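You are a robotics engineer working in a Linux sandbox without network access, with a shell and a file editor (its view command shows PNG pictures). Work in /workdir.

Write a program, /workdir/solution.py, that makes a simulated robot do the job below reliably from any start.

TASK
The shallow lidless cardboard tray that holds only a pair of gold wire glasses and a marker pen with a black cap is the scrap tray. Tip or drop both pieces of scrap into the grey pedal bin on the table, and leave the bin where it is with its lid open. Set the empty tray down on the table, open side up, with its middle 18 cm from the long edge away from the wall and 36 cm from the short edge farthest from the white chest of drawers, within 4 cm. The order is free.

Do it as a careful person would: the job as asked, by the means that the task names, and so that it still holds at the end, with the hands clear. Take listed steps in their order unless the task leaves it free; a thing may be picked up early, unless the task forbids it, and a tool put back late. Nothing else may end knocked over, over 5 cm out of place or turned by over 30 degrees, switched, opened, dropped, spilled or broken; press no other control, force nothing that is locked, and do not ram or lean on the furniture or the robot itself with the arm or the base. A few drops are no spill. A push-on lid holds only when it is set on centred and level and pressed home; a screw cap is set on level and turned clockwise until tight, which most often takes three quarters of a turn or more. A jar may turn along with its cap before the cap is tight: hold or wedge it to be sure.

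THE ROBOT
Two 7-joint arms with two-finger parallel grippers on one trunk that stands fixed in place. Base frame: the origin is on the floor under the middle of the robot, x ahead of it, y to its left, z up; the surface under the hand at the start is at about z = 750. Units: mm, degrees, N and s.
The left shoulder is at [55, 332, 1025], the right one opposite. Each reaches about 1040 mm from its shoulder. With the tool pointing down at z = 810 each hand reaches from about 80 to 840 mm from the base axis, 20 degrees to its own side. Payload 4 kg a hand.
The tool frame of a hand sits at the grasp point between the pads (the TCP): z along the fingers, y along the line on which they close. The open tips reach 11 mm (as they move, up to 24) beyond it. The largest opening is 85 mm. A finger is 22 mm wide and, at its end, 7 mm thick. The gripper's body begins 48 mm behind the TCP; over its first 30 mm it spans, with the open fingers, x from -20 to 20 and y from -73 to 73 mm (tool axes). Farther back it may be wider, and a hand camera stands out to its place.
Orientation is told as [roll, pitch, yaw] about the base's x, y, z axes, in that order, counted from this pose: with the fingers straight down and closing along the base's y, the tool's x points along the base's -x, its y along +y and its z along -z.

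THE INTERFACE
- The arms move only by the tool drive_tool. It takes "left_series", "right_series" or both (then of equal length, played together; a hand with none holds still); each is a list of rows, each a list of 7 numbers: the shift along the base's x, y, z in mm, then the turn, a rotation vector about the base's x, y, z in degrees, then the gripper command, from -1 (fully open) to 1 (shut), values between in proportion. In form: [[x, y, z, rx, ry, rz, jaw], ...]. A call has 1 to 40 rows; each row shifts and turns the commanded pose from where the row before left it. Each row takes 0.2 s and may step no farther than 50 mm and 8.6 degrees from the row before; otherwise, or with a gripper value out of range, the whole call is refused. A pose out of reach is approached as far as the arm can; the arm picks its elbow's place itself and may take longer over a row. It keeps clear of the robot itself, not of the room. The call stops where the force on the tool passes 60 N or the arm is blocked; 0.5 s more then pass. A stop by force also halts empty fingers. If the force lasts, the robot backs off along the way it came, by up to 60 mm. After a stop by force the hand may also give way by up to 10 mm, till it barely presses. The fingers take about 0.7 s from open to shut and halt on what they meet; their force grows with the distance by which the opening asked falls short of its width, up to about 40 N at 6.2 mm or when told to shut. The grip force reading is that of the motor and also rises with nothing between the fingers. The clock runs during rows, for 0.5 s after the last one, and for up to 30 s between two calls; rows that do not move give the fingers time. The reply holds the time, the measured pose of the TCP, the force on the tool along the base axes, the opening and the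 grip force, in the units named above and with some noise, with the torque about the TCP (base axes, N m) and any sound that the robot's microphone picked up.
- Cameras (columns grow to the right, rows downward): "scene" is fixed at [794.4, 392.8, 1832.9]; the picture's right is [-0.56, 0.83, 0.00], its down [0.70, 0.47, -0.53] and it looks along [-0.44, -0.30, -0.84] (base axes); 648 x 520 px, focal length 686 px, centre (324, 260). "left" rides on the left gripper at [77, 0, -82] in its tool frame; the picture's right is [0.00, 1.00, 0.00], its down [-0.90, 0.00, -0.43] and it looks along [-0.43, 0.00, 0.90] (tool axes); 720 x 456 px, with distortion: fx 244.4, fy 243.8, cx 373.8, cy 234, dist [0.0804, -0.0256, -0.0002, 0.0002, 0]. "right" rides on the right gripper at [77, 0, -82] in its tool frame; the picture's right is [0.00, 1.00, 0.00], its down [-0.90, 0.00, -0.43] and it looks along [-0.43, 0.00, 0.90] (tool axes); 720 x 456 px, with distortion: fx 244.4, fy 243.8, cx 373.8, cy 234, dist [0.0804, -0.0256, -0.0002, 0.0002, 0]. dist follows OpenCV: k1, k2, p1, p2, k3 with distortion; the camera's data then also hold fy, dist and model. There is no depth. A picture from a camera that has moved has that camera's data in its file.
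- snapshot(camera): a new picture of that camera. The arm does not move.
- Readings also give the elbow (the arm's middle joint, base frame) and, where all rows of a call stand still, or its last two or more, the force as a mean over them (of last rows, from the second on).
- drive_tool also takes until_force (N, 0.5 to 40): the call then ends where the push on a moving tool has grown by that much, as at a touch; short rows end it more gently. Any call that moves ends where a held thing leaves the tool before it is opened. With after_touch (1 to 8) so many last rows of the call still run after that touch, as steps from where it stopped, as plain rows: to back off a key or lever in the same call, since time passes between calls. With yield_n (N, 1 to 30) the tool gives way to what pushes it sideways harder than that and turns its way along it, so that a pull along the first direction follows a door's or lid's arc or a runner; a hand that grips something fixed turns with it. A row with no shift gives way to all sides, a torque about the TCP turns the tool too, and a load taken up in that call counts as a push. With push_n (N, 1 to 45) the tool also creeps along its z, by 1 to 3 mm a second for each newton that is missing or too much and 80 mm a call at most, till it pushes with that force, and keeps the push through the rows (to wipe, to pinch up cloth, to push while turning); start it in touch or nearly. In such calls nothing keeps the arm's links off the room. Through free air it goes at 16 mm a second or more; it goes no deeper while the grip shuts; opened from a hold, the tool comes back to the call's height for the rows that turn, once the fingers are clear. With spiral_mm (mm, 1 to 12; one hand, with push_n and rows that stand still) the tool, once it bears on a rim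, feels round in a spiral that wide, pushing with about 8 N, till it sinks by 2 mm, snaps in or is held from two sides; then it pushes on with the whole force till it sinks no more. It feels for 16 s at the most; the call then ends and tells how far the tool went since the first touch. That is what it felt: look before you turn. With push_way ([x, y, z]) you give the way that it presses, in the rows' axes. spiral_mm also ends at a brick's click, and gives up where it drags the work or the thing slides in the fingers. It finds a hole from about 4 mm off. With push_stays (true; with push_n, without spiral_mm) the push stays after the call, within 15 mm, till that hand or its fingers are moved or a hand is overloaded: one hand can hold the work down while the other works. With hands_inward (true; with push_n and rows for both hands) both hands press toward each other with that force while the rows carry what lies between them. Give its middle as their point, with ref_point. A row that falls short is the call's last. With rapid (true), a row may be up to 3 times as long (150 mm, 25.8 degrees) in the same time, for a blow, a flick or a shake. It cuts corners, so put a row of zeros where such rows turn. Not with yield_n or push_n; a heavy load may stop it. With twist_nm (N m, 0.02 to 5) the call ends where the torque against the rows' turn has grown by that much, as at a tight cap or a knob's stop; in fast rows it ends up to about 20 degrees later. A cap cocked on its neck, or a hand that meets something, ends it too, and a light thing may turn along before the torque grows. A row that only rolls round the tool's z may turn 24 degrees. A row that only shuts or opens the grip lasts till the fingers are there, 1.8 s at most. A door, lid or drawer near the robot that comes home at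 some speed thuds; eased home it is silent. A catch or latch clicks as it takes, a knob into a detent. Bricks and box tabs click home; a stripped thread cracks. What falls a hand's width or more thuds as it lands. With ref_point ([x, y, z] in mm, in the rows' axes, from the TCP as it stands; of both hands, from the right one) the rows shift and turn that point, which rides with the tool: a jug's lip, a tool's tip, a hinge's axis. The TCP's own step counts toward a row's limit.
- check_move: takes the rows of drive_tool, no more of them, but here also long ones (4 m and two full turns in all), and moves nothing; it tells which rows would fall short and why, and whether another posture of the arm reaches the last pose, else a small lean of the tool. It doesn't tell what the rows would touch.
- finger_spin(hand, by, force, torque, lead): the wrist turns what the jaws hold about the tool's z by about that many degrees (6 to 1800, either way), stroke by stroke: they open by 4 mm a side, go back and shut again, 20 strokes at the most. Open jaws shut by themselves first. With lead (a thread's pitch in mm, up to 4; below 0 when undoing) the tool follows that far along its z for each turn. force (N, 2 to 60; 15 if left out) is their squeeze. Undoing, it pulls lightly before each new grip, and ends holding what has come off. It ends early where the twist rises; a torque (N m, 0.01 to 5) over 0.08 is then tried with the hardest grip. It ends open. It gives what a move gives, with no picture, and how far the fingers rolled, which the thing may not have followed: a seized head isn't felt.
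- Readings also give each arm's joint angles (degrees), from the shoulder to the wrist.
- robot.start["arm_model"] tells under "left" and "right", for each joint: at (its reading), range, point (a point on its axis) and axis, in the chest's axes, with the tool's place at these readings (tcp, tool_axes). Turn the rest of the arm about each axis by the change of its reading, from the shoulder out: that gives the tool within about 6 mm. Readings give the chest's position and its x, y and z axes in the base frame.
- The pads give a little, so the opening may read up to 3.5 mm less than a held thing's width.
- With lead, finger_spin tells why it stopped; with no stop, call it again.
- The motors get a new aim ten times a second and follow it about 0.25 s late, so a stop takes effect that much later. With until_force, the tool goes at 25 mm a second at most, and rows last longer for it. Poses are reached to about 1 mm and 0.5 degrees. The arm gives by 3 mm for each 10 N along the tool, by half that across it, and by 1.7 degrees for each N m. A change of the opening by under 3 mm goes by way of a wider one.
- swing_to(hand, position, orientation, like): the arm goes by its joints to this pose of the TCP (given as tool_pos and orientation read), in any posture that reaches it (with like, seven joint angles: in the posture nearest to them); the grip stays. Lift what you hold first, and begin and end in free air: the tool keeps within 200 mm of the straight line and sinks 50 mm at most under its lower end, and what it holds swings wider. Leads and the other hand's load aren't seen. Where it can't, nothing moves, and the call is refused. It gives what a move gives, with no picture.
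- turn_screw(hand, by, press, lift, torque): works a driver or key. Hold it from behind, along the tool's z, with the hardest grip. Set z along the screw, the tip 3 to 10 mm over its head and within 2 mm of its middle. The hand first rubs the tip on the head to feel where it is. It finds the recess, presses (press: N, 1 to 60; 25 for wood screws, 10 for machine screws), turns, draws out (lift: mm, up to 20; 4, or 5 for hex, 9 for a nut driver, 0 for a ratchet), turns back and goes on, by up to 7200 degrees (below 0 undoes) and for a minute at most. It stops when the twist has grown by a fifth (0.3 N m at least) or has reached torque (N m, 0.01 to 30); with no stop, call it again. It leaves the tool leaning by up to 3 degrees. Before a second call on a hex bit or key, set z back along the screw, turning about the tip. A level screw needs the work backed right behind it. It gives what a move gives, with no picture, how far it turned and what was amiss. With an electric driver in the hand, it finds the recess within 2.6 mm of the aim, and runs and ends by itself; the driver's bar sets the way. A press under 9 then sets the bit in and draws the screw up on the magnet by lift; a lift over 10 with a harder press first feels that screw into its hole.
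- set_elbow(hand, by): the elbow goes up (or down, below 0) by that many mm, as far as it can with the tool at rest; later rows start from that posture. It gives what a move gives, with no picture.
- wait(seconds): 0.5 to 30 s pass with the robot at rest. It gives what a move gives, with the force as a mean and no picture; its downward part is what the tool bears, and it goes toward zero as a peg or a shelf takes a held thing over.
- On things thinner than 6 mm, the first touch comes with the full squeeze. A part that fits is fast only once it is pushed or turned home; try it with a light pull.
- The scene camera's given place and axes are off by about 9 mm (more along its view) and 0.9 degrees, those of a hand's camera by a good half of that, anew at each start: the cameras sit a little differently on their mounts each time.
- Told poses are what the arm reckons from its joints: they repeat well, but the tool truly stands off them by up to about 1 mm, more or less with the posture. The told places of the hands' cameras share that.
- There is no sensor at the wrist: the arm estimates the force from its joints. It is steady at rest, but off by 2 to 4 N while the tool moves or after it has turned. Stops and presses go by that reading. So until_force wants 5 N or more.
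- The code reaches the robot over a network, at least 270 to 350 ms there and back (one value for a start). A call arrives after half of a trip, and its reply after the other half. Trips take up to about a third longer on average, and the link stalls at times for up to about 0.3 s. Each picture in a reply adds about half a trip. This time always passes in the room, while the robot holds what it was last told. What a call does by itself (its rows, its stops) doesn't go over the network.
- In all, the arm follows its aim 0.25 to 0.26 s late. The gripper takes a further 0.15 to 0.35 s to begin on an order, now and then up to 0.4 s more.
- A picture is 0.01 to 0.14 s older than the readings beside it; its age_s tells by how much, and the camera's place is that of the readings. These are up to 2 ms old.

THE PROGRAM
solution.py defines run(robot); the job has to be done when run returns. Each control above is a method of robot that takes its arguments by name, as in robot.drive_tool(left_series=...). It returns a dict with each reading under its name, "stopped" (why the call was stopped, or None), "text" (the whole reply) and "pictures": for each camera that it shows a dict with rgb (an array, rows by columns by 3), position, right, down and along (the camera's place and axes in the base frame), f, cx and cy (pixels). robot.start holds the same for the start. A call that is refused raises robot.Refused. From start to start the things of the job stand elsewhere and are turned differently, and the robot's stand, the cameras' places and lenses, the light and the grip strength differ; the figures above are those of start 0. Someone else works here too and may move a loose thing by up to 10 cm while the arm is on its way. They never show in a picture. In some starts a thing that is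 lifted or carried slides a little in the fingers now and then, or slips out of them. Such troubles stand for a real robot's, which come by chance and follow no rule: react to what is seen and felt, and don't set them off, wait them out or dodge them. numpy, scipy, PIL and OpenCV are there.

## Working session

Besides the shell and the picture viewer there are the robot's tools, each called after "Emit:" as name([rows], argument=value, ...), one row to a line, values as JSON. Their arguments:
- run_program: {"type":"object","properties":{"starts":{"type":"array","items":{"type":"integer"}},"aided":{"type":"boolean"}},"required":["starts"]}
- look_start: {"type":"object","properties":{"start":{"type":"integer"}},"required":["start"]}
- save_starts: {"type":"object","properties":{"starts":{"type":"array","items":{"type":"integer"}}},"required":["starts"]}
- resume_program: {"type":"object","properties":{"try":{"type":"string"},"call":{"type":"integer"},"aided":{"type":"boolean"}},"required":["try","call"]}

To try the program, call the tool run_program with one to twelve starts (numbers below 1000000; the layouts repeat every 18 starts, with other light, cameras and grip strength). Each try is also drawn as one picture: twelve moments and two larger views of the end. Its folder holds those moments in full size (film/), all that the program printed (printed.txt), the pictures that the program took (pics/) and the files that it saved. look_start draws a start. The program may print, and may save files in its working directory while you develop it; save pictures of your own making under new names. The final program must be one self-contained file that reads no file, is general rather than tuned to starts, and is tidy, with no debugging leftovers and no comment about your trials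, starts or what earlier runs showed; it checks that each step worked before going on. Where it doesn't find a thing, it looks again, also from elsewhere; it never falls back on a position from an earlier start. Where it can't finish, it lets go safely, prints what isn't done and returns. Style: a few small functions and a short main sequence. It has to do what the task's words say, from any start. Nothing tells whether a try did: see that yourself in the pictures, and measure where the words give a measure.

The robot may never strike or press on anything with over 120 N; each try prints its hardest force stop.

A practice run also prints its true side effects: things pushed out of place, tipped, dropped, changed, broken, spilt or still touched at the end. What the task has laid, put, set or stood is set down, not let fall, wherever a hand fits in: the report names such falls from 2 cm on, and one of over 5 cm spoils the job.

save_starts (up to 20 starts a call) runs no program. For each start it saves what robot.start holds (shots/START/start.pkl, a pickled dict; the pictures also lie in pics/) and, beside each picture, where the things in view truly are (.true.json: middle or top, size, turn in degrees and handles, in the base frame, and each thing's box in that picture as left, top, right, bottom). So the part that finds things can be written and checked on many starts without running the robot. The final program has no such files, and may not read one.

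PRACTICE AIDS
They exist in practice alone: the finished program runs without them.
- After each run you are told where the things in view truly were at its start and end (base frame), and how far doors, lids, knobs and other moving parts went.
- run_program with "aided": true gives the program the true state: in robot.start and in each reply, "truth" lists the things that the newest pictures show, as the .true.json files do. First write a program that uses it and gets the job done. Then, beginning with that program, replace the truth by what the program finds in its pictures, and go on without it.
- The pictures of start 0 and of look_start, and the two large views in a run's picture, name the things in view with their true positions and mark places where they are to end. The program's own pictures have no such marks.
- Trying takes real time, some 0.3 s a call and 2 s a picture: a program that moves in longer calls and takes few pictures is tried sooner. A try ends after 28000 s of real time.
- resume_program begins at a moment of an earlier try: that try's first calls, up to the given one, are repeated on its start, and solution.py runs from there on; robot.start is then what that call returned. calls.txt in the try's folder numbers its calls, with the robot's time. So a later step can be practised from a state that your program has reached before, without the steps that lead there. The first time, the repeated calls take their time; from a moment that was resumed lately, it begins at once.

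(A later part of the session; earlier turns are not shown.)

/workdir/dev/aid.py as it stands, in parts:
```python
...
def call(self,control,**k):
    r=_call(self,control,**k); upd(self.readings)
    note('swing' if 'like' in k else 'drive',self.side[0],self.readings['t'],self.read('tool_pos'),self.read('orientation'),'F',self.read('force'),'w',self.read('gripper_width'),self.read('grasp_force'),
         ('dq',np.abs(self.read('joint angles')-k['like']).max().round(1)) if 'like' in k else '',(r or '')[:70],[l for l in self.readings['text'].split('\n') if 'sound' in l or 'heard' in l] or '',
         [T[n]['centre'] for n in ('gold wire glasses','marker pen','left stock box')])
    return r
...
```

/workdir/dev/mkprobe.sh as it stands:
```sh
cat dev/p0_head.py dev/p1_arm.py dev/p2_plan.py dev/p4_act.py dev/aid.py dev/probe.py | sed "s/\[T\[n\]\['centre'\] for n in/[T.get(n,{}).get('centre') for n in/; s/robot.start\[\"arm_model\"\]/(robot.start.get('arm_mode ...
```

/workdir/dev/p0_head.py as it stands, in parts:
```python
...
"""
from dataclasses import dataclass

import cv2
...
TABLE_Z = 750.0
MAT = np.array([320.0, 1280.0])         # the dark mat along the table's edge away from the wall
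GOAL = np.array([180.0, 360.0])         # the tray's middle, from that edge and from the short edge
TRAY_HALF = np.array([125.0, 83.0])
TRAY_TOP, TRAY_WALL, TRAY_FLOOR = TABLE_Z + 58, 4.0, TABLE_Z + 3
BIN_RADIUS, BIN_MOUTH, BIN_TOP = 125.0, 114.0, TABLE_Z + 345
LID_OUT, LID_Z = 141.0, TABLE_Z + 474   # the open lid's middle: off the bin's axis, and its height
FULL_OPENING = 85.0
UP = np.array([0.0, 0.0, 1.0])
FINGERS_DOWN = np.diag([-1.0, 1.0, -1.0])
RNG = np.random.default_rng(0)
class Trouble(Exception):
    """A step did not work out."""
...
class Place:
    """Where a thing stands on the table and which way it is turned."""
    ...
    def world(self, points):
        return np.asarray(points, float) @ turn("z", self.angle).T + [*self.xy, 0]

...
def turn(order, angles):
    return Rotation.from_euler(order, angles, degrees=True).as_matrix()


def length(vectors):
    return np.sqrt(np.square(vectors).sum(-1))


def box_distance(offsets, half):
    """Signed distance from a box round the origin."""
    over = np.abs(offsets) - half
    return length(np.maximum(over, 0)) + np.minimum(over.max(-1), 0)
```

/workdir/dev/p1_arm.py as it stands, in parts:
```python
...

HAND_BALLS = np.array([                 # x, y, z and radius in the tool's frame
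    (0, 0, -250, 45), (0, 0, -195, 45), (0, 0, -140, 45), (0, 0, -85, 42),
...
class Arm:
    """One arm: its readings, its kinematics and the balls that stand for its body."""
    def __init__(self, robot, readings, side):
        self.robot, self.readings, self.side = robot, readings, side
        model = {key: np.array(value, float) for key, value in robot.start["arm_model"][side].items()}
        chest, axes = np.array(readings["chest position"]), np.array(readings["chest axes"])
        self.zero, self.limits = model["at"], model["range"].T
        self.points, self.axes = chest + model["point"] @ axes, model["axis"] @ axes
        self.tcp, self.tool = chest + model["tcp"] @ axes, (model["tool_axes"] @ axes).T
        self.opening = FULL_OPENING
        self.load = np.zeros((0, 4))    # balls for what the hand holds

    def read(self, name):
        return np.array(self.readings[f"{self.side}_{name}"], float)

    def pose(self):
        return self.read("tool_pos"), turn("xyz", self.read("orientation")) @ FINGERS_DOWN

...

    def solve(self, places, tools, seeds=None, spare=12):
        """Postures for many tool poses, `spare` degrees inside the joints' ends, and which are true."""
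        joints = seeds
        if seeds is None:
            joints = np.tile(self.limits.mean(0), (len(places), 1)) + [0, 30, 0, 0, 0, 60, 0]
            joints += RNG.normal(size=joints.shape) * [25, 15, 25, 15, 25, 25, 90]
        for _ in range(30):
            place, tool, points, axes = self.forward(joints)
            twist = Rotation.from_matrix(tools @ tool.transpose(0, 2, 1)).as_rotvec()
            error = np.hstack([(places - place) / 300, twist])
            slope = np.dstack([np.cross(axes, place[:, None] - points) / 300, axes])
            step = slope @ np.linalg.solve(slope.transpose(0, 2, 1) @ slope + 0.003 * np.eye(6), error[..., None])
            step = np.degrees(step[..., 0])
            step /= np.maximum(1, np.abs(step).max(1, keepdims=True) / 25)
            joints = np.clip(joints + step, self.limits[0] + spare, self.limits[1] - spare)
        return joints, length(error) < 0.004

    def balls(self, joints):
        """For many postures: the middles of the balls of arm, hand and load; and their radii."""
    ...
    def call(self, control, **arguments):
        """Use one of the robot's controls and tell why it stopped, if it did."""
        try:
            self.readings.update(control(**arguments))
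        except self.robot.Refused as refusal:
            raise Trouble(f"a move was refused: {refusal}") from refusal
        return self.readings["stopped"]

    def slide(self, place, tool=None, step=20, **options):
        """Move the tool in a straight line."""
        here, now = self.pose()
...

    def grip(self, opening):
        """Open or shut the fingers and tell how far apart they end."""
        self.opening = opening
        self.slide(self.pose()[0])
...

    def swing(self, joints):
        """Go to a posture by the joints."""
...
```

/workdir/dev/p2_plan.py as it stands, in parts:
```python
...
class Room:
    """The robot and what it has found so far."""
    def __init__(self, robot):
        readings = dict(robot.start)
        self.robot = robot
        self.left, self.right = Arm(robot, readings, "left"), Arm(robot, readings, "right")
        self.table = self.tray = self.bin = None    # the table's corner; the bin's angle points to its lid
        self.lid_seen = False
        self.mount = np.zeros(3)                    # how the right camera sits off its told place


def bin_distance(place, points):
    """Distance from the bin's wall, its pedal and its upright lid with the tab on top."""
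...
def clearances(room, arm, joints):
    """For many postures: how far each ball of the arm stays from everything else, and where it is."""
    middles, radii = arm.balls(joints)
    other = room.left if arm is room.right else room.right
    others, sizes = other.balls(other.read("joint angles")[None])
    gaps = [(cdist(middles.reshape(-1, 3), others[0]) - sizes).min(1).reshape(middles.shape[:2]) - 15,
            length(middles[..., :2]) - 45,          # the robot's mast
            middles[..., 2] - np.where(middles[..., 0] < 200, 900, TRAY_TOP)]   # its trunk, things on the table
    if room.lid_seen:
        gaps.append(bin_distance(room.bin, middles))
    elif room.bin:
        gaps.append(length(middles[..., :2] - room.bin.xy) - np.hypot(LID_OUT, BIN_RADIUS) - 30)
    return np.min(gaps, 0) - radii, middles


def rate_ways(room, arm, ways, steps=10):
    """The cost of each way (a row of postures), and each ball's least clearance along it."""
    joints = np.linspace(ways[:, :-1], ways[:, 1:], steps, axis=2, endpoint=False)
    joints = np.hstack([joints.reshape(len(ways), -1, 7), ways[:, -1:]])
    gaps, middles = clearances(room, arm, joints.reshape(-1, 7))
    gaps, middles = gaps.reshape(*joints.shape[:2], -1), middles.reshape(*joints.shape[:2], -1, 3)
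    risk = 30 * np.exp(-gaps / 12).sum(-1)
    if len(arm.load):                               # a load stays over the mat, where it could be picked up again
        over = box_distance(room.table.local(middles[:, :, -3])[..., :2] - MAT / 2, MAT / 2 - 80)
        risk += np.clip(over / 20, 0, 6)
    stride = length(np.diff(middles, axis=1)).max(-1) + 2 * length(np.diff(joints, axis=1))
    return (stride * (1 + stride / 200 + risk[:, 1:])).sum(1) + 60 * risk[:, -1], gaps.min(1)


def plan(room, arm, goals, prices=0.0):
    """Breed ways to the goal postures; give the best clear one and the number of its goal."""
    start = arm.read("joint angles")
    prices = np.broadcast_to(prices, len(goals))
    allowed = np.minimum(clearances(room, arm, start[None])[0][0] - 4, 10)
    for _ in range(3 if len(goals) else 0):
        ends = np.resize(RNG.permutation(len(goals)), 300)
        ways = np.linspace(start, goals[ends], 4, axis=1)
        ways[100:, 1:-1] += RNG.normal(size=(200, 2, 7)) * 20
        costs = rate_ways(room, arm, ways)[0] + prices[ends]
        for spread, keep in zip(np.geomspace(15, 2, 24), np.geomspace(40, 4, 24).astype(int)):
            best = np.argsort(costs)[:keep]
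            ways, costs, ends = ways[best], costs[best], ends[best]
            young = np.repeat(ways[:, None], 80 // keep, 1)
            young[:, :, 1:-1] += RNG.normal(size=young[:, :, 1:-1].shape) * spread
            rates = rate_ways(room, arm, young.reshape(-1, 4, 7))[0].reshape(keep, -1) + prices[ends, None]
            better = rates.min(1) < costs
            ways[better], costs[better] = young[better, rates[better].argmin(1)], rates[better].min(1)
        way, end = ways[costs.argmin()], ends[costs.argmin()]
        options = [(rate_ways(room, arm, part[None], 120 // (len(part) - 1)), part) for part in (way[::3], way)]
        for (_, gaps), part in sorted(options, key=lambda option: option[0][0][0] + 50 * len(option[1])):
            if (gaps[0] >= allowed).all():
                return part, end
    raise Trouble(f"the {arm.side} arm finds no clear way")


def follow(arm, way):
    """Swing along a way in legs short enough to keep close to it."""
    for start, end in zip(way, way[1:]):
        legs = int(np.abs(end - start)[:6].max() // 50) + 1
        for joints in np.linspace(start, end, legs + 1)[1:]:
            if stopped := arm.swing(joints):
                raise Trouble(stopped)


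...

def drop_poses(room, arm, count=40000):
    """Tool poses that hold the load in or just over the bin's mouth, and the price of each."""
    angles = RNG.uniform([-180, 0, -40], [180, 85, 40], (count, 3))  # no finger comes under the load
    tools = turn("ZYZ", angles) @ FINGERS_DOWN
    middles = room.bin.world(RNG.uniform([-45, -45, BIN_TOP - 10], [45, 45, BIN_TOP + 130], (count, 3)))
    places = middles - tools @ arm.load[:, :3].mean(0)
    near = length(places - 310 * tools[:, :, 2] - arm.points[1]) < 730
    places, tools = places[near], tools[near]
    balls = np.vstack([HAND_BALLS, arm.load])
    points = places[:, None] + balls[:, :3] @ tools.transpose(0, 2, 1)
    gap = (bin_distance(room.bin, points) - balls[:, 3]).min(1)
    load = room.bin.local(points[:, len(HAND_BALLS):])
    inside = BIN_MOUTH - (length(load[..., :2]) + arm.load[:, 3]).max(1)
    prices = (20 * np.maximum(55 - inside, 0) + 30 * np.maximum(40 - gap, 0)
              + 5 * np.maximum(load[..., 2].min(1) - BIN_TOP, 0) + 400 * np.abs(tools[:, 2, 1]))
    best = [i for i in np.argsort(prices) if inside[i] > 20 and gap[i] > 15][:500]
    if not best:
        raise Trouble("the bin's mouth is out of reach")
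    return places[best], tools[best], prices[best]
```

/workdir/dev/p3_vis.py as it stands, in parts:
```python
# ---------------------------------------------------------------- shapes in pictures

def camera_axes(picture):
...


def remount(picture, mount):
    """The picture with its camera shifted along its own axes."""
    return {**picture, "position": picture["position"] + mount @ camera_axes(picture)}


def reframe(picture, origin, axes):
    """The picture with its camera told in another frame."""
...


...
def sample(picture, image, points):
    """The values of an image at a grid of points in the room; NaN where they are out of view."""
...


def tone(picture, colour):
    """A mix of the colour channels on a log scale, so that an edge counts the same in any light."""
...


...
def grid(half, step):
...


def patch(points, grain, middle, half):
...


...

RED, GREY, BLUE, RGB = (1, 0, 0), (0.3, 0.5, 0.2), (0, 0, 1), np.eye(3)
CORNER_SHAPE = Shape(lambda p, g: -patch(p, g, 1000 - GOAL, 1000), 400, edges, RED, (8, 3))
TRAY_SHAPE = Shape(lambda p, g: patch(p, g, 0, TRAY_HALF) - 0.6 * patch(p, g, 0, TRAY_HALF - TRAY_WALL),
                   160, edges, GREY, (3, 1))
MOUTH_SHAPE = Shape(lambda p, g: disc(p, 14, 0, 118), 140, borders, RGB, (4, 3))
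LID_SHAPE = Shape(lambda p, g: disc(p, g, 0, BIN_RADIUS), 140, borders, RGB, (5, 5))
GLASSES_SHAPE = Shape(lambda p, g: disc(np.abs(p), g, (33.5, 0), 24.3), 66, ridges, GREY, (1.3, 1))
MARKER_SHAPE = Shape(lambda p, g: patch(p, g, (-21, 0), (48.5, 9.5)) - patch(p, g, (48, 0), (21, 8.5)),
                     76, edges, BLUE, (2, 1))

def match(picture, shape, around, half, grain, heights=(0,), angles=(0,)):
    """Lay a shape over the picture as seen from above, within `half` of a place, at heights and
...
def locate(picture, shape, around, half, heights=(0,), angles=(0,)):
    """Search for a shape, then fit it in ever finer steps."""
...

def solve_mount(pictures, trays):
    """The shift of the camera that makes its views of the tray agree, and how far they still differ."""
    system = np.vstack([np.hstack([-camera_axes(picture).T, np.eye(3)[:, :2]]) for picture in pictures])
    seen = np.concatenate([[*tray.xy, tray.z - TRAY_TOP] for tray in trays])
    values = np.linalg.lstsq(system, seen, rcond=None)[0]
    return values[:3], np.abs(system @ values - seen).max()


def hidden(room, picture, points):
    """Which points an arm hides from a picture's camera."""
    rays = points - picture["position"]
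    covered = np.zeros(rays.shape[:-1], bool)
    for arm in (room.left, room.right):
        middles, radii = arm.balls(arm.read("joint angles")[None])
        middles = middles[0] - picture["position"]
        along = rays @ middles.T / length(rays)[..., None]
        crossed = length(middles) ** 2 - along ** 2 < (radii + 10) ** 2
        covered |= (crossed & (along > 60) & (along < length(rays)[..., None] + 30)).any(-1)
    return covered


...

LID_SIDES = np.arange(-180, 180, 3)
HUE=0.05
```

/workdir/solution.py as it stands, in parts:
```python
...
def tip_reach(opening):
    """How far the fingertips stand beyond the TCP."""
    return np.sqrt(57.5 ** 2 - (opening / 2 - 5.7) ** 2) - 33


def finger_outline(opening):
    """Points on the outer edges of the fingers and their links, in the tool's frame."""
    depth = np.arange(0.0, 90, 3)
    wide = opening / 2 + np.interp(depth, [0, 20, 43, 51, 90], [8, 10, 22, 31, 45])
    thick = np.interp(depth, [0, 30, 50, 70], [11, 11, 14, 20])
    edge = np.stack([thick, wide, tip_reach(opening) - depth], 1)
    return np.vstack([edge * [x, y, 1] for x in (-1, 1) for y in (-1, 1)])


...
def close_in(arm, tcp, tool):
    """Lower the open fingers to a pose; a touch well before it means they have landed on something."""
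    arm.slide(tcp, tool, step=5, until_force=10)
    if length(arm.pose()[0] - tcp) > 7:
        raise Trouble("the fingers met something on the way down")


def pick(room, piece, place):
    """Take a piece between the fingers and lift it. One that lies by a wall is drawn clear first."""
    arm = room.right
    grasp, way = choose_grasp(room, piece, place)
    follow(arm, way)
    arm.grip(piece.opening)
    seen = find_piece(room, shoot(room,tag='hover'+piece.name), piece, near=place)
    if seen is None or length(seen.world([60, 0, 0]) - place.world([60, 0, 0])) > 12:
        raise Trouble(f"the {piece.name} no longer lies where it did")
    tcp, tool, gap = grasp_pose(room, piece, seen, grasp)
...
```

```bash
cd /workdir; mkdir -p dev/old; cp dev/p*.py dev/aid.py dev/old/; python - <<'E'
def sub(f,*pairs):
    p=open(f).read()
    for a,b in zip(pairs[::2],pairs[1::2]):
        assert a in p,(f,a); p=p.replace(a,b)
    open(f,'w').write(p)
sub('dev/p0_head.py','from dataclasses import dataclass\n','from contextlib import suppress\nfrom dataclasses import dataclass, replace\nfrom itertools import chain, product\n',
'FULL_OPENING = 85.0\n','''LID_SIDES = np.arange(-180, 180, 3)
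FULL_OPENING = 85.0
HAND_CAMERA = np.array([77.0, 0.0, -82.0])
HOVER = 75.0                            # how far from a grasp the hand takes its last look
''')
sub('dev/p1_arm.py','''        self.load = np.zeros((0, 4))    # balls for what the hand holds
''','''        self.load = np.zeros((0, 4))    # balls for what the hand holds
        self.refused = np.zeros((0, 7))  # postures that the robot would not go to
''',
'''        """Use one of the robot's controls and tell why it stopped, if it did."""
        try:
            self.readings.update(control(**arguments))
        except self.robot.Refused as refusal:
            raise Trouble(f"a move was refused: {refusal}") from refusal
''','''        """Use one of the robot's controls and tell why it stopped, if it did."""
        self.readings.update(control(**arguments))
''')
sub('dev/p2_plan.py','''        self.lid_seen = False
''','''        self.lid_seen = False
        self.watched = None                         # the bin's mouth as the left camera has it
''',
'''            length(middles[..., :2]) - 45,          # the robot's mast
''','''            length(middles[..., :2] - [-40, 0]) - 70,                           # the robot's mast
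            box_distance(middles - [-60, 0, 1600], [90, 150, 130]),             # its head
''',
'''    risk = 30 * np.exp(-gaps / 12).sum(-1)
''','''    risk = 30 * (np.exp(-gaps / 12).sum(-1) + (length(joints[:, :, None] - arm.refused) < 15).sum(-1))
''',
'''        ways[100:, 1:-1] += RNG.normal(size=(200, 2, 7)) * 20
''','''        ways[100:] = vary(arm, ways[100:], 20)
''',
'''            young = np.repeat(ways[:, None], 80 // keep, 1)
            young[:, :, 1:-1] += RNG.normal(size=young[:, :, 1:-1].shape) * spread
''','''            young = vary(arm, np.repeat(ways[:, None], 80 // keep, 1), spread)
''',
'''def plan(room''','''def vary(arm, ways, spread):
    """Shift the postures between the ends of ways by chance."""
    between = ways[..., 1:-1, :]
    between[:] = np.clip(RNG.normal(between, spread), arm.limits[0] + JOINT_SPARE, arm.limits[1] - JOINT_SPARE)
    return ways


def plan(room''')
sub('dev/p1_arm.py','seeds=None, spare=12','seeds=None',"tool poses, `spare` degrees inside the joints' ends, and which are true.",'tool poses, and which of them are met.','+ spare','+ JOINT_SPARE','- spare','- JOINT_SPARE','HAND_BALLS = np','JOINT_SPARE = 12                        # kept from the ends of each joint\'s range\nHAND_BALLS = np')
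p=open('dev/p2_plan.py').read()
p=p[:p.index('def follow')]+'''def travel(room, arm, goals, prices):
    """Swing to the best of some postures, in legs short enough to keep to the way. Tell which it was."""
    for _ in range(6):
        way, end = plan(room, arm, goals, prices)
        with suppress(room.robot.Refused):
            for start, stop in zip(way, way[1:]):
                for joints in np.linspace(start, stop, int(np.abs(stop - start)[:6].max() // 50) + 2)[1:]:
                    if stopped := arm.swing(joints):
                        raise Trouble(stopped)
            return end
    raise Trouble(f"the robot refuses the {arm.side} arm's ways")


def reach(room, arm, places, tools, prices):
    """Bring the tool to the best of many poses."""
    joints, good = arm.solve(places, tools)
    good &= clearances(room, arm, joints)[0].min(1) > 12
    travel(room, arm, joints[good], prices[good])


'''
drop=open('dev/old/p2_plan.py').read(); drop=drop[drop.index('def drop_poses'):]
p=p.replace('goals, prices=0.0):','goals, prices):').replace("    prices = np.broadcast_to(prices, len(goals))\n","")
open('dev/p2_plan.py','w').write(p+drop)
p=open('dev/p3_vis.py').read()
p=p[:p.index('def solve_mount')].replace('76, edges, BLUE','76, edges, GREY').replace('RED, GREY, BLUE, RGB = (1, 0, 0), (0.3, 0.5, 0.2), (0, 0, 1), np.eye(3)','RED, GREY, RGB = (1, 0, 0), (0.3, 0.5, 0.2), np.eye(3)').replace('-patch(p, g, 1000 - GOAL, 1000), 400, edges, RED, (8, 3)','-patch(p, g, 1000, 1000), 300, edges, RED, (6, 3)')
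open('dev/p3_vis.py','w').write(p)
E
cat > dev/p3_find.py <<'E'
# ---------------------------------------------------------------- finding things

@dataclass
class Piece:
    """A piece of scrap; its x runs along it."""
    name: str
    shape: Shape
    heights: range      # at which its outline may show, over what it lies on
    doubt: float        # a fit below this is not the piece
    length: float
    width: float
    height: float
    spots: tuple        # where along it the fingers may take it


PIECES = (Piece("pair of glasses", GLASSES_SHAPE, range(1, 37, 7), 0.28, 137, 49, 20, (-34, 34)),
          Piece("marker pen", MARKER_SHAPE, range(12, 13), 0.45, 137, 18, 9, (-5, -20, -35, 10)))


def shoot(room, camera):
    picture = room.robot.snapshot(camera=camera)["pictures"][camera]
    return remount(picture, room.mount) if camera == "right" else picture


def look(room, arm, target, distance, sides, tilts, headings=(-180, 180)):
    """Take a picture of a point from within ranges of side, tilt from the vertical and heading of the hand."""
    side, tilt, heading = (RNG.uniform(*span, 400) for span in (sides, tilts, headings))
    views = turn("ZYZ", np.c_[side, tilt, heading - side])
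    tools = views @ turn("y", 11) @ FINGERS_DOWN    # keeps the fingers below the point in the picture
    reach(room, arm, target + distance * views[:, :, 2] - tools @ HAND_CAMERA, tools, 60 * tilt)
    if arm.opening < FULL_OPENING and not len(arm.load):
        arm.grip(FULL_OPENING)
    return shoot(room, arm.side)


def views_down(room, spots, distance, heading=-90):
    """Pictures from above one spot after another, leaving out those that the right hand doesn't get to."""
    for spot in spots:
        with suppress(Trouble):
            yield look(room, room.right, np.r_[spot[:2], TABLE_Z], distance, (-180, 180), (0, 25),
                       (heading - 10, heading + 10))


def first_fit(name, fits, doubt):
    for fit in fits:
        if fit.score > doubt:
            return fit
    raise Trouble(f"the {name} is not to be seen")


def mat_spots(room, near):
    """Spots all along the mat, the nearest first."""
    spots = room.table.world([(MAT[0] / 2, y, 0) for y in range(150, 1100, 200)])[:, :2]
    return spots[np.argsort(length(spots - near))]


def mat_middle(room, z):
    return Place(room.table.world([*MAT / 2, 0])[:2], room.table.angle, z)


def find_table(room, pictures, spots):
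    """Find the corner at the robot's right, where the edge it faces meets the one far from the drawers."""
    ahead = Place(np.array([450.0, -550.0]), 0)
    pictures = chain(pictures, views_down(room, chain(spots, product((400, 550), (-400, -600))), 430))
    fits = (locate(picture, CORNER_SHAPE, ahead, 350, angles=range(-30, 31, 3)) for picture in pictures)
    room.table = first_fit("table's corner", fits, 0.65)


def find_tray(room, pictures):
    """Find the tray on the mat, in these pictures or from elsewhere."""
    pictures = chain(pictures, views_down(room, mat_spots(room, room.right.pose()[0][:2]), 400))
    fits = (locate(picture, TRAY_SHAPE, mat_middle(room, TRAY_TOP), MAT / 2, angles=range(-90, 90, 3))
            for picture in pictures)
    room.tray = first_fit("tray", fits, 0.45)


def view_tray(room):
    """Find the tray anew and give a picture from straight above it."""
    for _ in range(3):
        before = room.tray.xy
        pictures = list(views_down(room, [before], 280, room.tray.angle - 90))
        find_tray(room, pictures)
        if pictures and length(room.tray.xy - before) < 30:
            return pictures[0]
    raise Trouble("the hand gets no view into the tray")


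def calibrate(room):
    """Learn how the right camera sits on its mount: views of the tray with the hand turned must agree."""
    system, seen = [], []
    for heading in (-40, -160, -90):
        for picture in views_down(room, [room.tray.xy], 320, heading):
            tray = locate(picture, TRAY_SHAPE, room.tray, 60, range(-24, 25, 6), range(-4, 5, 2))
            system += list(np.c_[-camera_axes(picture).T, np.eye(3)[:, :2]])
            seen += [*tray.xy, tray.z - TRAY_TOP]
    if len(seen) < 6:
        raise Trouble("the hand gets no view into the tray")
    values = np.linalg.lstsq(system, seen, rcond=None)[0]
    if np.abs(system @ values - seen).max() > 4:
        raise Trouble("the views of the tray do not agree")
    room.mount, room.tray.xy = room.mount + values[:3], values[3:]


def hidden(room, picture, points):
    """Which points an arm hides from a picture's camera."""
    rays = points - picture["position"]
    far = length(rays)[..., None]
    covered = False
    for arm in (room.left, room.right):
        middles, radii = arm.balls(arm.read("joint angles")[None])
        middles = middles[0] - picture["position"]
        along = rays @ middles.T / far
        crossed = length(middles) ** 2 - along ** 2 < (radii + 10) ** 2
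        covered |= (crossed & (along > 60) & (along < far + 30)).any(-1)
    return covered


def lid_votes(room, picture, mouth):
    """For each side of the bin: how well a lid standing there shows, by its grey and by its outline."""
    def colours(points):
        points = np.array([Place(mouth.xy, side).world(points) for side in LID_SIDES])
        return np.where(hidden(room, picture, points)[..., None], np.nan, sample(picture, tone(picture, RGB), points))

    def outline(side):
        upright = reframe(picture, Place(mouth.xy, side).world(middle), turn("z", side) @ lean)
        return match(upright, LID_SHAPE, Place(np.zeros(2), 0, 0), 10, 5).score

    facing = turn("z", LID_SIDES)[:, :2, 0] @ (picture["position"][:2] - mouth.xy) > 1.5 * BIN_RADIUS
    wall = colours([(BIN_RADIUS, 0, BIN_TOP - down) for down in range(40, 280, 20)])[facing].reshape(-1, 3)
    if np.isfinite(wall[:, 0]).sum() < 30:
        return np.zeros(len(LID_SIDES))
    middle, lean, face = [LID_OUT + 5, 0, LID_Z], turn("y", 94), grid(150, 10).reshape(-1, 3)
    unlike = colours(middle + face @ lean.T) - np.nanmedian(wall, 0)
    grey = np.nan_to_num(np.exp(-np.square(unlike.std(-1) / 0.04)) * (unlike.mean(-1) > -0.6), nan=0.5)
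    on, off = (grey[:, np.abs(length(face) - radius) < band].mean(1) for radius, band in ((96, 26), (142, 8)))
    return on * (1 + np.array([outline(side) for side in LID_SIDES])) - 0.3 * off


def find_bin(room, pictures):
    """Find roughly where the bin stands: the place of its mouth that suits all the pictures best."""
    ahead = Place(np.array([550.0, 0.0]), 0, BIN_TOP)
    guesses = [locate(picture, MOUTH_SHAPE, ahead, (300, 600)) for picture in pictures]
    for guess in guesses:
        guess.score = length([locate(picture, MOUTH_SHAPE, guess, 30).score for picture in pictures])
    room.bin = max(guesses, key=lambda guess: guess.score)


def survey_bin(room):
    """Find the bin's mouth and the side of its lid; then the left hand steps aside and watches it."""
    votes, mouths = [], []

    def count(picture):
        mouth = locate(picture, MOUTH_SHAPE, room.bin, 50)
        votes.append(lid_votes(room, picture, mouth if mouth.score > MOUTH_DOUBT else room.bin))
        room.bin.angle = LID_SIDES[sum(votes).argmax()]
        return mouth

    count(shoot(room, "scene"))
    for sides in ((-115, -95), (-150, -125), (-85, -60)):
        with suppress(Trouble):
            mouths.append(count(look(room, room.right, np.r_[room.bin.xy, BIN_TOP + 55], 480, sides, (50, 70))))
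            rivals = np.cos(np.radians(LID_SIDES - room.bin.angle)) < 0.9
            if mouths[-1].score > MOUTH_DOUBT and sum(votes).max() > sum(votes)[rivals].max() + 0.25:
                break
    room.bin.xy = first_fit("bin", sorted(mouths, key=lambda mouth: -mouth.score), MOUTH_DOUBT).xy
    room.lid_seen = True
    room.watched = count(look(room, room.left, np.r_[room.bin.xy, BIN_TOP + 55], 500, (105, 135), (52, 70)))
    count(shoot(room, "right"))
    count(shoot(room, "scene"))


def check_bin(room, camera):
    """Look whether the bin is still where it was, and survey it anew if not."""
    picture, before = shoot(room, camera), room.watched if camera == "left" else room.bin
    there, best = (locate(picture, MOUTH_SHAPE, before, half) for half in (0, 130))
    if best.score > max(there.score + 0.1, MOUTH_DOUBT):
        room.bin.xy = room.bin.xy + best.xy - before.xy
        survey_bin(room)
        raise Trouble("the bin has been moved")


def survey(room):
    """Find the bin, the table and the tray."""
    pictures = [shoot(room, camera) for camera in ("right", "left", "scene")]
    if not room.lid_seen:
        find_bin(room, pictures)
    find_table(room, pictures[:1], [])
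    find_tray(room, pictures[:1])
    calibrate(room)
    survey_bin(room)


def find_piece(room, piece):
    """Look for a piece in the tray, then along the mat from where the hand is."""
    spots = mat_spots(room, room.right.pose()[0][:2])
    picture = view_tray(room)
    areas = chain([(picture, replace(room.tray, z=TRAY_FLOOR), TRAY_HALF)],
                  ((view, Place(spot, room.table.angle), MAT[0] / 2) for spot in spots
                   for view in views_down(room, [spot], 280)))
    fits = (locate(view, piece.shape, around, half, piece.heights, range(0, 360, 6)) for view, around, half in areas)
    return first_fit(piece.name, fits, piece.doubt)


E
sed -i 's/^LID_SIDES = .*/&\nMOUTH_DOUBT = 0.28                      # a fit below this is not the bin'"'"'s mouth/' dev/p0_head.py
cat > dev/p4_act.py <<'E'
# ---------------------------------------------------------------- handling

def tip_reach(opening):
    """How far the fingertips stand beyond the TCP."""
    return np.sqrt(57.5 ** 2 - (opening / 2 - 5.7) ** 2) - 33


def finger_outline(opening):
    """Points on the outer edges of the fingers and their links, in the tool's frame."""
    depth = np.arange(0.0, 90, 3)
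    wide = opening / 2 + np.interp(depth, [0, 20, 43, 51, 90], [8, 10, 22, 31, 45])
    thick = np.interp(depth, [0, 30, 50, 70], [11, 11, 14, 20])
    edge = np.stack([thick, wide, tip_reach(opening) - depth], 1)
    return np.vstack([edge * [x, y, 1] for x in (-1, 1) for y in (-1, 1)])


def grasp_pose(room, piece, place, grasp):
    """The tool pose of a grasp (spot along the piece, flip, pitch, lean), and its gap to the tray's walls."""
    spot, flip, pitch, lean = grasp
    inside = box_distance(room.tray.local(place.world([spot, 0, 0]))[:2], TRAY_HALF) < 0
    floor = TRAY_FLOOR if inside else TABLE_Z
    tool = turn("z", place.angle) @ turn("XYZ", [lean, pitch, flip]) @ FINGERS_DOWN
    points = finger_outline(piece.width + PLAY) @ tool.T
    lowest = min(points[:, 2].min(), (finger_outline(piece.width) @ tool.T)[:, 2].min())
    tcp = place.world([spot, 0, floor + piece.height]) + tool[:, 2] * (1 - piece.height - lowest) / tool[2, 2]
    local = room.tray.local(tcp + points)
    aside = box_distance(local[:, :2], TRAY_HALF)
    gap = np.maximum(-aside - TRAY_WALL if inside else aside, local[:, 2] - TRAY_TOP).min()
    return tcp, tool, gap


def hover(room, piece, place):
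    """Bring the hand over the best grasp that it reaches, and tell which that is."""
    arm = room.right
    grasps = np.array(list(product(piece.spots, (0, 180), (0, -15, 15), range(-24, 25, 4))), float)
    tcps, tools, gaps = map(np.array, zip(*(grasp_pose(room, piece, place, grasp) for grasp in grasps)))
    prices = 600 * np.maximum(3 - gaps, 0) + np.abs(grasps) @ [15, 0, 60, 60]
    best = np.tile(np.argsort(prices)[:40], 6)
    low, good = arm.solve(tcps[best], tools[best])
    high, fine = arm.solve(tcps[best] - HOVER * tools[best, :, 2], tools[best], low)
    middles, radii = arm.balls(low)
    good &= fine & ((bin_distance(room.bin, middles) - radii).min(1) > 5)
    return grasps[best[good][travel(room, arm, high[good], prices[best[good]])]]


def close_in(arm, tcp, tool):
    """Lower the open fingers to a pose; a touch well before it means that they have landed on something."""
    arm.slide(tcp - HOVER * tool[:, 2], tool)
    arm.slide(tcp, tool, step=5, until_force=10)
    if length(arm.pose()[0] - tcp) > 7:
        raise Trouble("the fingers met something on the way down")


def draw_clear(room, piece, place, grasp):
    """Draw a piece from the wall with leaning fingers and set them upright round it. Tell where it is then."""
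    arm, lean = room.right, grasp[3]
    arm.grip(piece.width - 3)
    shift = turn("z", place.angle) @ [0, -np.sign(lean) * (10 + abs(lean)), 0]
    arm.slide(arm.pose()[0] + 3 * UP)
    arm.slide(arm.pose()[0] + shift, step=6)
    arm.grip(piece.width + PLAY)
    place = replace(place, xy=place.xy + shift[:2])
    tcp, tool, _ = grasp_pose(room, piece, place, grasp * [1, 1, 1, 0])
    arm.slide(tcp + 3 * UP, tool, step=3)
    arm.slide(tcp, tool, until_force=10)
    return place


def pick(room, piece, place):
    """Take a piece between the fingers and lift it."""
    arm = room.right
    grasp = hover(room, piece, place)
    arm.grip(piece.width + PLAY)
    seen = locate(shoot(room, "right"), piece.shape, replace(place, z=TRAY_FLOOR), 20, piece.heights, range(-12, 13, 6))
    place = first_fit(piece.name, [seen], 0.7 * place.score)
    close_in(arm, *grasp_pose(room, piece, place, grasp)[:2])
    if grasp[3]:
        place = draw_clear(room, piece, place, grasp)
    arm.grip(0)
    check_hold(arm, piece)
    tcp, tool = arm.pose()
    ends = np.linspace(-1, 1, 5) * (piece.length - piece.width) / 2
    spine = place.world([(x, 0, TRAY_FLOOR + piece.height) for x in ends])
    arm.load = np.c_[(spine - tcp) @ tool, np.full(5, piece.width / 2 + 3)]
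    arm.slide(tcp + 100 * UP, step=12)
    check_hold(arm, piece)


def holds(arm):
    return arm.opening == 0 and arm.read("gripper_width") > 5


def check_hold(arm, piece):
    if not holds(arm):
        raise Trouble(f"the {piece.name} is not in the fingers")


def over_mouth(room):
    tcp, tool = room.right.pose()
    middle = room.bin.local(tcp + tool @ room.right.load[:, :3].mean(0))
    return length(middle[:2]) < 0.7 * BIN_MOUTH


def drop(room, piece):
    """Carry the held piece to the bin's mouth, let it go and listen for it to land."""
    arm = room.right
    check_bin(room, "left")
    try:
        reach(room, arm, *drop_poses(room, arm))
    except Trouble:
        if holds(arm) or not over_mouth(room):
            raise
    else:
        check_hold(arm, piece)
        check_bin(room, "right")
        arm.grip(min(piece.width + 35, FULL_OPENING))
        if "thud" not in arm.readings["text"]:
            arm.grip(FULL_OPENING)
    arm.load = arm.load[:0]


def discard(room, piece):
    """Get a piece into the bin and see that it is gone from the tray."""
    if not holds(room.right):
        check_bin(room, "left")
        pick(room, piece, find_piece(room, piece))
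    drop(room, piece)


def carry_tray(room, shift):
    """Pinch a long wall, carry the tray just over the table and set it down."""
    arm = room.right
    tcp = room.tray.world([0, TRAY_WALL / 2 - TRAY_HALF[1], TRAY_TOP - 12])
    tools = turn("z", room.tray.angle + np.tile([0, 180], 30)) @ FINGERS_DOWN
    reach(room, arm, tcp - HOVER * tools[:, :, 2], tools, np.zeros(len(tools)))
    arm.grip(40)
    close_in(arm, tcp, arm.pose()[1])
    if arm.grip(0) < 0.6:
        raise Trouble("the fingers missed the tray's wall")
    stopped = arm.slide(tcp + 12 * UP, step=4) or arm.slide(tcp + 12 * UP + shift, step=12)
    arm.slide(np.r_[arm.pose()[0][:2], tcp[2]], step=2, until_force=6)
    arm.grip(40)
    back_off(room)
    if stopped:
        raise Trouble(stopped)


def place_tray(room):
    """Move the tray until it is seen to stand at the goal."""
    find_table(room, [], [room.table.world([80, 150, 0])])
    for _ in range(3):
        view_tray(room)
        shift = room.table.world([*GOAL, 0]) - [*room.tray.xy, 0]
        if length(shift) < 15:
            return
        carry_tray(room, shift)
    raise Trouble("the tray is not yet seen in its place")


def back_off(room):
    """Raise the right hand over the things on the table; it keeps a piece that it holds."""
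    arm = room.right
    if not holds(arm):
        arm.load = arm.load[:0]
        if arm.opening < 20:
            arm.grip(20)
    here, tool = arm.pose()
    if here[2] < TRAY_TOP + 60:
        arm.slide(here + tool[:, 2] * (TRAY_TOP + 60 - here[2]) / tool[2, 2], step=10)


def put_back(room):
    """Lay a piece that is still in the fingers down in the tray."""
    arm = room.right
    tools = turn("z", room.tray.angle + np.tile([0, 180], 30)) @ FINGERS_DOWN
    tcp = room.tray.world([0, 0, TRAY_FLOOR + tip_reach(20)])
    reach(room, arm, tcp - 130 * tools[:, :, 2], tools, np.zeros(len(tools)))
    arm.slide(tcp, step=5, until_force=6)
    arm.grip(min(arm.read("gripper_width") + PLAY, FULL_OPENING))
    back_off(room)


# ---------------------------------------------------------------- the job

def persist(room, step, *arguments, tries=4):
    """Try a step until it works, and tell whether it did."""
    for _ in range(tries):
        try:
            step(room, *arguments)
            return True
        except (Trouble, room.robot.Refused) as trouble:
            print(f"{step.__name__}: {trouble}")
            back_off(room)
    if holds(room.right) and step is not put_back:
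        persist(room, put_back)
    return False


def run(robot):
    room = Room(robot)
    if not persist(room, survey):
        print("Not done: nothing was moved, for the table, the tray and the bin were not all found.")
        return
    pieces = PIECES
    for _ in range(2):      # one piece may lie in the other's way
        pieces = [piece for piece in pieces if not persist(room, discard, piece)]
    for piece in pieces:
        print(f"Not done: the {piece.name} is not known to be in the bin.")
    if not persist(room, place_tray):
        print("Not done: the tray is not in its place.")
E
cat > dev/dbg.py <<'E'


# ---- development logging
import pickle as _pk, time as _tm, builtins as _b
np.set_printoptions(precision=0,suppress=True,linewidth=250)
_LOG=open('log.txt','w'); _T={}; _N=[0]; _ROOM=[]
def note(*a): _b.print(*a,file=_LOG,flush=True)
def print(*a): _b.print(*a); note('PRINT',*a)
def _upd(r):
    t=r.get('truth')
    if t: _T.update({x['name']:x for x in (t['things'] if isinstance(t,dict) else t)})
def _tr(): return ' '.join(f"{k}{np.array([*_T[n]['centre'],_T[n]['yaw'],_T[n]['tilt']])}" for k,n in zip('GMT',('gold wire glasses','marker pen','left stock box')) if n in _T)
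_call=Arm.call; _last=['']
def _c(self,control,**k):
    try: r=_call(self,control,**k)
    except self.robot.Refused as e: note('REFUSED',self.side,e,self.read('joint angles'),np.array(k.get('like',0)),np.array(k.get('position',0))); raise
    _upd(self.readings); t=_tr()
    note(' sw' if 'like' in k else ' dr',self.side[0],round(self.readings['t']),self.read('tool_pos'),self.read('orientation'),'F',self.read('force'),'w',float(self.read('gripper_width')),
         (f'DQ{d:.0f}' if (d:=np.abs(self.read('joint angles')-k['like']).max())>9 else '') if 'like' in k else '',('STOP '+r[:70]) if r else '',*[l for l in self.readings['text'].split('\n') if 'heard' in l],t if t!=_last[0] else '')
    _last[0]=t
    return r
Arm.call=_c
_shoot=shoot
def shoot(room,camera):
    p=_shoot(room,camera); _N[0]+=1
    if _N[0]==1: _upd(room.robot.start); _pk.dump(dict(room.robot.start),open('start.pkl','wb'))
    _pk.dump({**{k:v for k,v in room.right.readings.items() if k not in('pictures','truth','arm_model')},'pic':p,'truth':list(_T.values()),'tray':room.tray and vars(room.tray)},open(f'snap{_N[0]:02d}_{camera}.pkl','wb'))
    note(' snap',_N[0],camera); return p
def _pl(p): return f'{p.xy} {p.angle:.1f} z{p.z:.0f} s{p.score:.2f}' if p else 'None'
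_ff=first_fit
def first_fit(name,fits,doubt):
    def g():
        for f in fits: note('FIT',name,_pl(f)); yield f
    return _ff(name,g(),doubt)
def _after(name,f):
    o=globals()[name]
    def w(room,*a):
        r=o(room,*a); note(name.upper(),f(room,r,*a)); return r
    w.__name__=name; globals()[name]=w
_after('calibrate',lambda room,r:f'{room.mount} {room.tray.xy}')
_after('find_bin',lambda room,r,p:_pl(room.bin))
_after('survey_bin',lambda room,r:_pl(room.bin)+' watched '+_pl(room.watched))
_after('lid_votes',lambda room,r,p,m:f'{LID_SIDES[r.argmax()]} {r.max():.2f}/{r[np.cos(np.radians(LID_SIDES-LID_SIDES[r.argmax()]))<0.9].max():.2f} {_pl(m)}')
_after('hover',lambda room,r,pc,pl:f'{r} gap {grasp_pose(room,pc,pl,r)[2]:.1f}')
E
cat > dev/mk.sh <<'E'
cd /workdir; cat dev/p0_head.py dev/p1_arm.py dev/p2_plan.py dev/p3_vis.py dev/p3_find.py dev/p4_act.py "$@" > solution.py; python -m py_compile solution.py; wc -l solution.py
E
cat > dev/log.sh <<'E'
sed -E 's/([0-9])\.([] ])/\1\2/g; s/ +/ /g; s/\[ /[/g; s/ \]/]/g; s/-0([] ])/0\1/g' /workdir/runs/$1/log.txt
E
bash dev/mk.sh dev/dbg.py
```

```text
879 solution.py
```

Emit:
run_program(starts=[20,33])

```text
start 20: the program crashed; ended at 85 s after 34 calls; force stops 0; side effects: none; picture: runs/009_start20/film.png
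truly, at the start (base frame, mm): gold wire glasses middle [617.0, -152.0, 766.0], turned -90.0 degrees; marker pen middle [775.0, -164.0, 762.0], turned -93.0 degrees; left stock box middle [680.0, -150.0, 779.0], turned -90.0 degrees; packing table top [945.0, -50.0, 750.0], turned -90.0 degrees; pedal bin lid middle [589.0, 364.0, 1224.0], turned to 94.0 degrees (shut 0.0, open 94.0); pedal bin middle [608.0, 217.0, 922.0], turned 7.0 degrees
truly, at the end (base frame, mm): gold wire glasses middle [617.0, -152.0, 766.0], turned -90.0 degrees; marker pen middle [775.0, -164.0, 762.0], turned -93.0 degrees; left stock box middle [680.0, -150.0, 779.0], turned -90.0 degrees; packing table top [945.0, -50.0, 750.0], turned -90.0 degrees; right temple arm middle [627.0, -146.0, 761.0], turned to 87.6 degrees (shut 88.0, open 0.0); left temple arm middle [627.0, -156.0, 755.0], turned to 85.0 degrees (shut 85.0, open 0.0); marker cap middle [775.0, -112.0, 762.0], turned -90.0 degrees; left temple arm middle [900.0, -209.0, 779.0], turned to -0.0 degrees (shut 85.0, open 0.0); pedal bin lid middle [589.0, 364.0, 1224.0], turned to 94.0 degrees (shut 0.0, open 94.0); pedal middle [627.0, 68.0, 789.0], turned to -0.0 degrees (shut 0.0, open 6.0); clear glasses middle [996.0, -204.0, 775.0], turned 136.0 degrees; right temple arm middle [998.0, -298.0, 780.0], turned to 0.0 degrees (shut 88.0, open 0.0); corner tab middle [891.0, 69.0, 807.0], turned to 5.0 degrees (shut 0.0, open 90.0); cutting mat middle [1009.0, -215.0, 751.0], turned -90.0 degrees; black lens cloth middle [1029.0, -302.0, 754.0], its own corners [[956.0, -248.0, 752.0], [1025.0, -288.0, 753.0], [1090.0, -358.0, 769.0], [1040.0, -301.0, 753.0]], 73% lying open; clear plastic bag middle [961.0, -437.0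, 753.0], its own corners [[855.0, -402.0, 755.0], [864.0, -493.0, 751.0], [1073.0, -472.0, 751.0], [1064.0, -380.0, 755.0]], 100% lying open
truly, parts that move: pedal bin lid turns from 0 (shut) to 94 (open) degrees: 94 at the start, 94 to 94 on the way, 94 at the end; left temple arm turns from 85 (shut) to 0 (open) degrees: 85 at the start, 85 to 85 on the way, 85 at the end; right temple arm turns from 88 (shut) to 0 (open) degrees: 87.6 at the start, 87.6 to 87.6 on the way, 87.6 at the end; left temple arm turns from 85 (shut) to 0 (open) degrees: -0 at the start, -0 to -0 on the way, -0 at the end; pedal turns from 0 (shut) to 6 (open) degrees: -0 at the start, -0 to -0 on the way, -0 at the end; corner tab turns from 0 (shut) to 90 (open) degrees: 5 at the start, 5 to 5 on the way, 5 at the end; corner tab turns from 0 (shut) to 90 (open) degrees: 5 at the start, 5 to 5 on the way, 5 at the end; corner tab turns from 0 (shut) to 90 (open) degrees: 0 at the start, 0 to 0 on the way, 0 at the end
Traceback (most recent call last):
  File "solution.py", line 831, in run
    pieces = [piece for piece in pieces if not persist(room, discard, piece)]
                                               ~~~~~~~^^^^^^^^^^^^^^^^^^^^^^
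  File "solution.py", line 814, in persist
    step(room, *arguments)
    ~~~~^^^^^^^^^^^^^^^^^^
  File "solution.py", line 751, in discard
    pick(room, piece, find_piece(room, piece))
    ~~~~^^^^^^^^^^^^^^^^^^^^^^^^^^^^^^^^^^^^^^
  File "solution.py", line 697, in pick
    grasp = hover(room, piece, place)
  File "solution.py", line 873, in w
    r=o(room,*a); note(name.upper(),f(room,r,*a)); return r
  File "solution.py", line 661, in hover
    tcps, tools, gaps = map(np.array, zip(*(grasp_pose(room, piece, place, grasp) for grasp in grasps)))
                                      ~~~^^^^^^^^^^^^^^^^^^^^^^^^^^^^^^^^^^^^^^^^^^^^^^^^^^^^^^^^^^^^^^
  File "solution.py", line 661, in <genexpr>
    tcps, tools, gaps = map(np.array, zip(*(grasp_pose(room, piece, place, grasp) for grasp in grasps)))
                                            ~~~~~~~~~~^^^^^^^^^^^^^^^^^^^^^^^^^^^
  File "solution.py", line 648, in grasp_pose
    points = finger_outline(piece.width + PLAY) @ tool.T
                                          ^^^^
NameError: name 'PLAY' is not defined

start 33: the program crashed; ended at 62 s after 28 calls; force stops 0; side effects: none; picture: runs/009_start33/film.png
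truly, at the start (base frame, mm): gold wire glasses middle [467.0, -2.0, 766.0], turned -90.0 degrees; marker pen middle [625.0, -14.0, 762.0], turned -93.0 degrees; left stock box middle [530.0, 0.0, 779.0], turned -90.0 degrees; packing table top [795.0, 100.0, 750.0], turned -90.0 degrees; pedal bin lid middle [506.0, 160.0, 1224.0], turned to 94.0 degrees (shut 0.0, open 94.0); pedal bin middle [477.0, 305.0, 922.0], turned -169.0 degrees; pedal middle [447.0, 452.0, 789.0], turned to -0.0 degrees (shut 0.0, open 6.0)
truly, at the end (base frame, mm): gold wire glasses middle [467.0, -2.0, 766.0], turned -90.0 degrees; marker pen middle [625.0, -14.0, 762.0], turned -93.0 degrees; left stock box middle [530.0, 0.0, 779.0], turned -90.0 degrees; packing table top [795.0, 100.0, 750.0], turned -90.0 degrees; right temple arm middle [477.0, 4.0, 761.0], turned to 87.6 degrees (shut 88.0, open 0.0); left temple arm middle [477.0, -6.0, 755.0], turned to 85.0 degrees (shut 85.0, open 0.0); marker cap middle [625.0, 38.0, 762.0], turned -90.0 degrees; left temple arm middle [750.0, -59.0, 779.0], turned to -0.0 degrees (shut 85.0, open 0.0); clear glasses middle [846.0, -54.0, 775.0], turned 136.0 degrees; pedal bin lid middle [506.0, 160.0, 1224.0], turned to 94.0 degrees (shut 0.0, open 94.0); right temple arm middle [848.0, -148.0, 780.0], turned to 0.0 degrees (shut 88.0, open 0.0); corner tab middle [741.0, 219.0, 807.0], turned to 5.0 degrees (shut 0.0, open 90.0); cutting mat middle [859.0, -65.0, 751.0], turned -90.0 degrees; pedal bin middle [477.0, 305.0, 922.0], turned -169.0 degrees; black lens cloth middle [879.0, -152.0, 754.0], its own corners [[806.0, -98.0, 752.0], [875.0, -138.0, 753.0], [940.0, -208.0, 769.0], [890.0, -151.0, 753.0]], 73% lying open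; clear plastic bag middle [811.0, -287.0, 753.0], its own corners [[705.0, -252.0, 755.0], [714.0, -343.0, 751.0], [923.0, -322.0, 751.0], [914.0, -230.0, 755.0]], 100% lying open
truly, parts that move: pedal bin lid turns from 0 (shut) to 94 (open) degrees: 94 at the start, 94 to 94 on the way, 94 at the end; pedal turns from 0 (shut) to 6 (open) degrees: -0 at the start, -0 to -0 on the way, -0 at the end; right temple arm turns from 88 (shut) to 0 (open) degrees: 87.6 at the start, 87.6 to 87.6 on the way, 87.6 at the end; left temple arm turns from 85 (shut) to 0 (open) degrees: 85 at the start, 85 to 85 on the way, 85 at the end; right temple arm turns from 88 (shut) to 0 (open) degrees: 87.6 at the start, 87.6 to 87.6 on the way, 87.6 at the end; left temple arm turns from 85 (shut) to 0 (open) degrees: 85 at the start, 85 to 85 on the way, 85 at the end; left temple arm turns from 85 (shut) to 0 (open) degrees: -0 at the start, -0 to -0 on the way, -0 at the end; right temple arm turns from 88 (shut) to 0 (open) degrees: 0 at the start, 0 to 0 on the way, 0 at the end
Traceback (most recent call last):
  File "solution.py", line 831, in run
    pieces = [piece for piece in pieces if not persist(room, discard, piece)]
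                                               ~~~~~~~^^^^^^^^^^^^^^^^^^^^^^
  File "solution.py", line 814, in persist
    step(room, *arguments)
    ~~~~^^^^^^^^^^^^^^^^^^
  File "solution.py", line 751, in discard
    pick(room, piece, find_piece(room, piece))
    ~~~~^^^^^^^^^^^^^^^^^^^^^^^^^^^^^^^^^^^^^^
  File "solution.py", line 697, in pick
    grasp = hover(room, piece, place)
  File "solution.py", line 873, in w
    r=o(room,*a); note(name.upper(),f(room,r,*a)); return r
  File "solution.py", line 661, in hover
    tcps, tools, gaps = map(np.array, zip(*(grasp_pose(room, piece, place, grasp) for grasp in grasps)))
                                      ~~~^^^^^^^^^^^^^^^^^^^^^^^^^^^^^^^^^^^^^^^^^^^^^^^^^^^^^^^^^^^^^^
  File "solution.py", line 661, in <genexpr>
    tcps, tools, gaps = map(np.array, zip(*(grasp_pose(room, piece, place, grasp) for grasp in grasps)))
                                            ~~~~~~~~~~^^^^^^^^^^^^^^^^^^^^^^^^^^^
  File "solution.py", line 648, in grasp_pose
    points = finger_outline(piece.width + PLAY) @ tool.T
                                          ^^^^
NameError: name 'PLAY' is not defined
```

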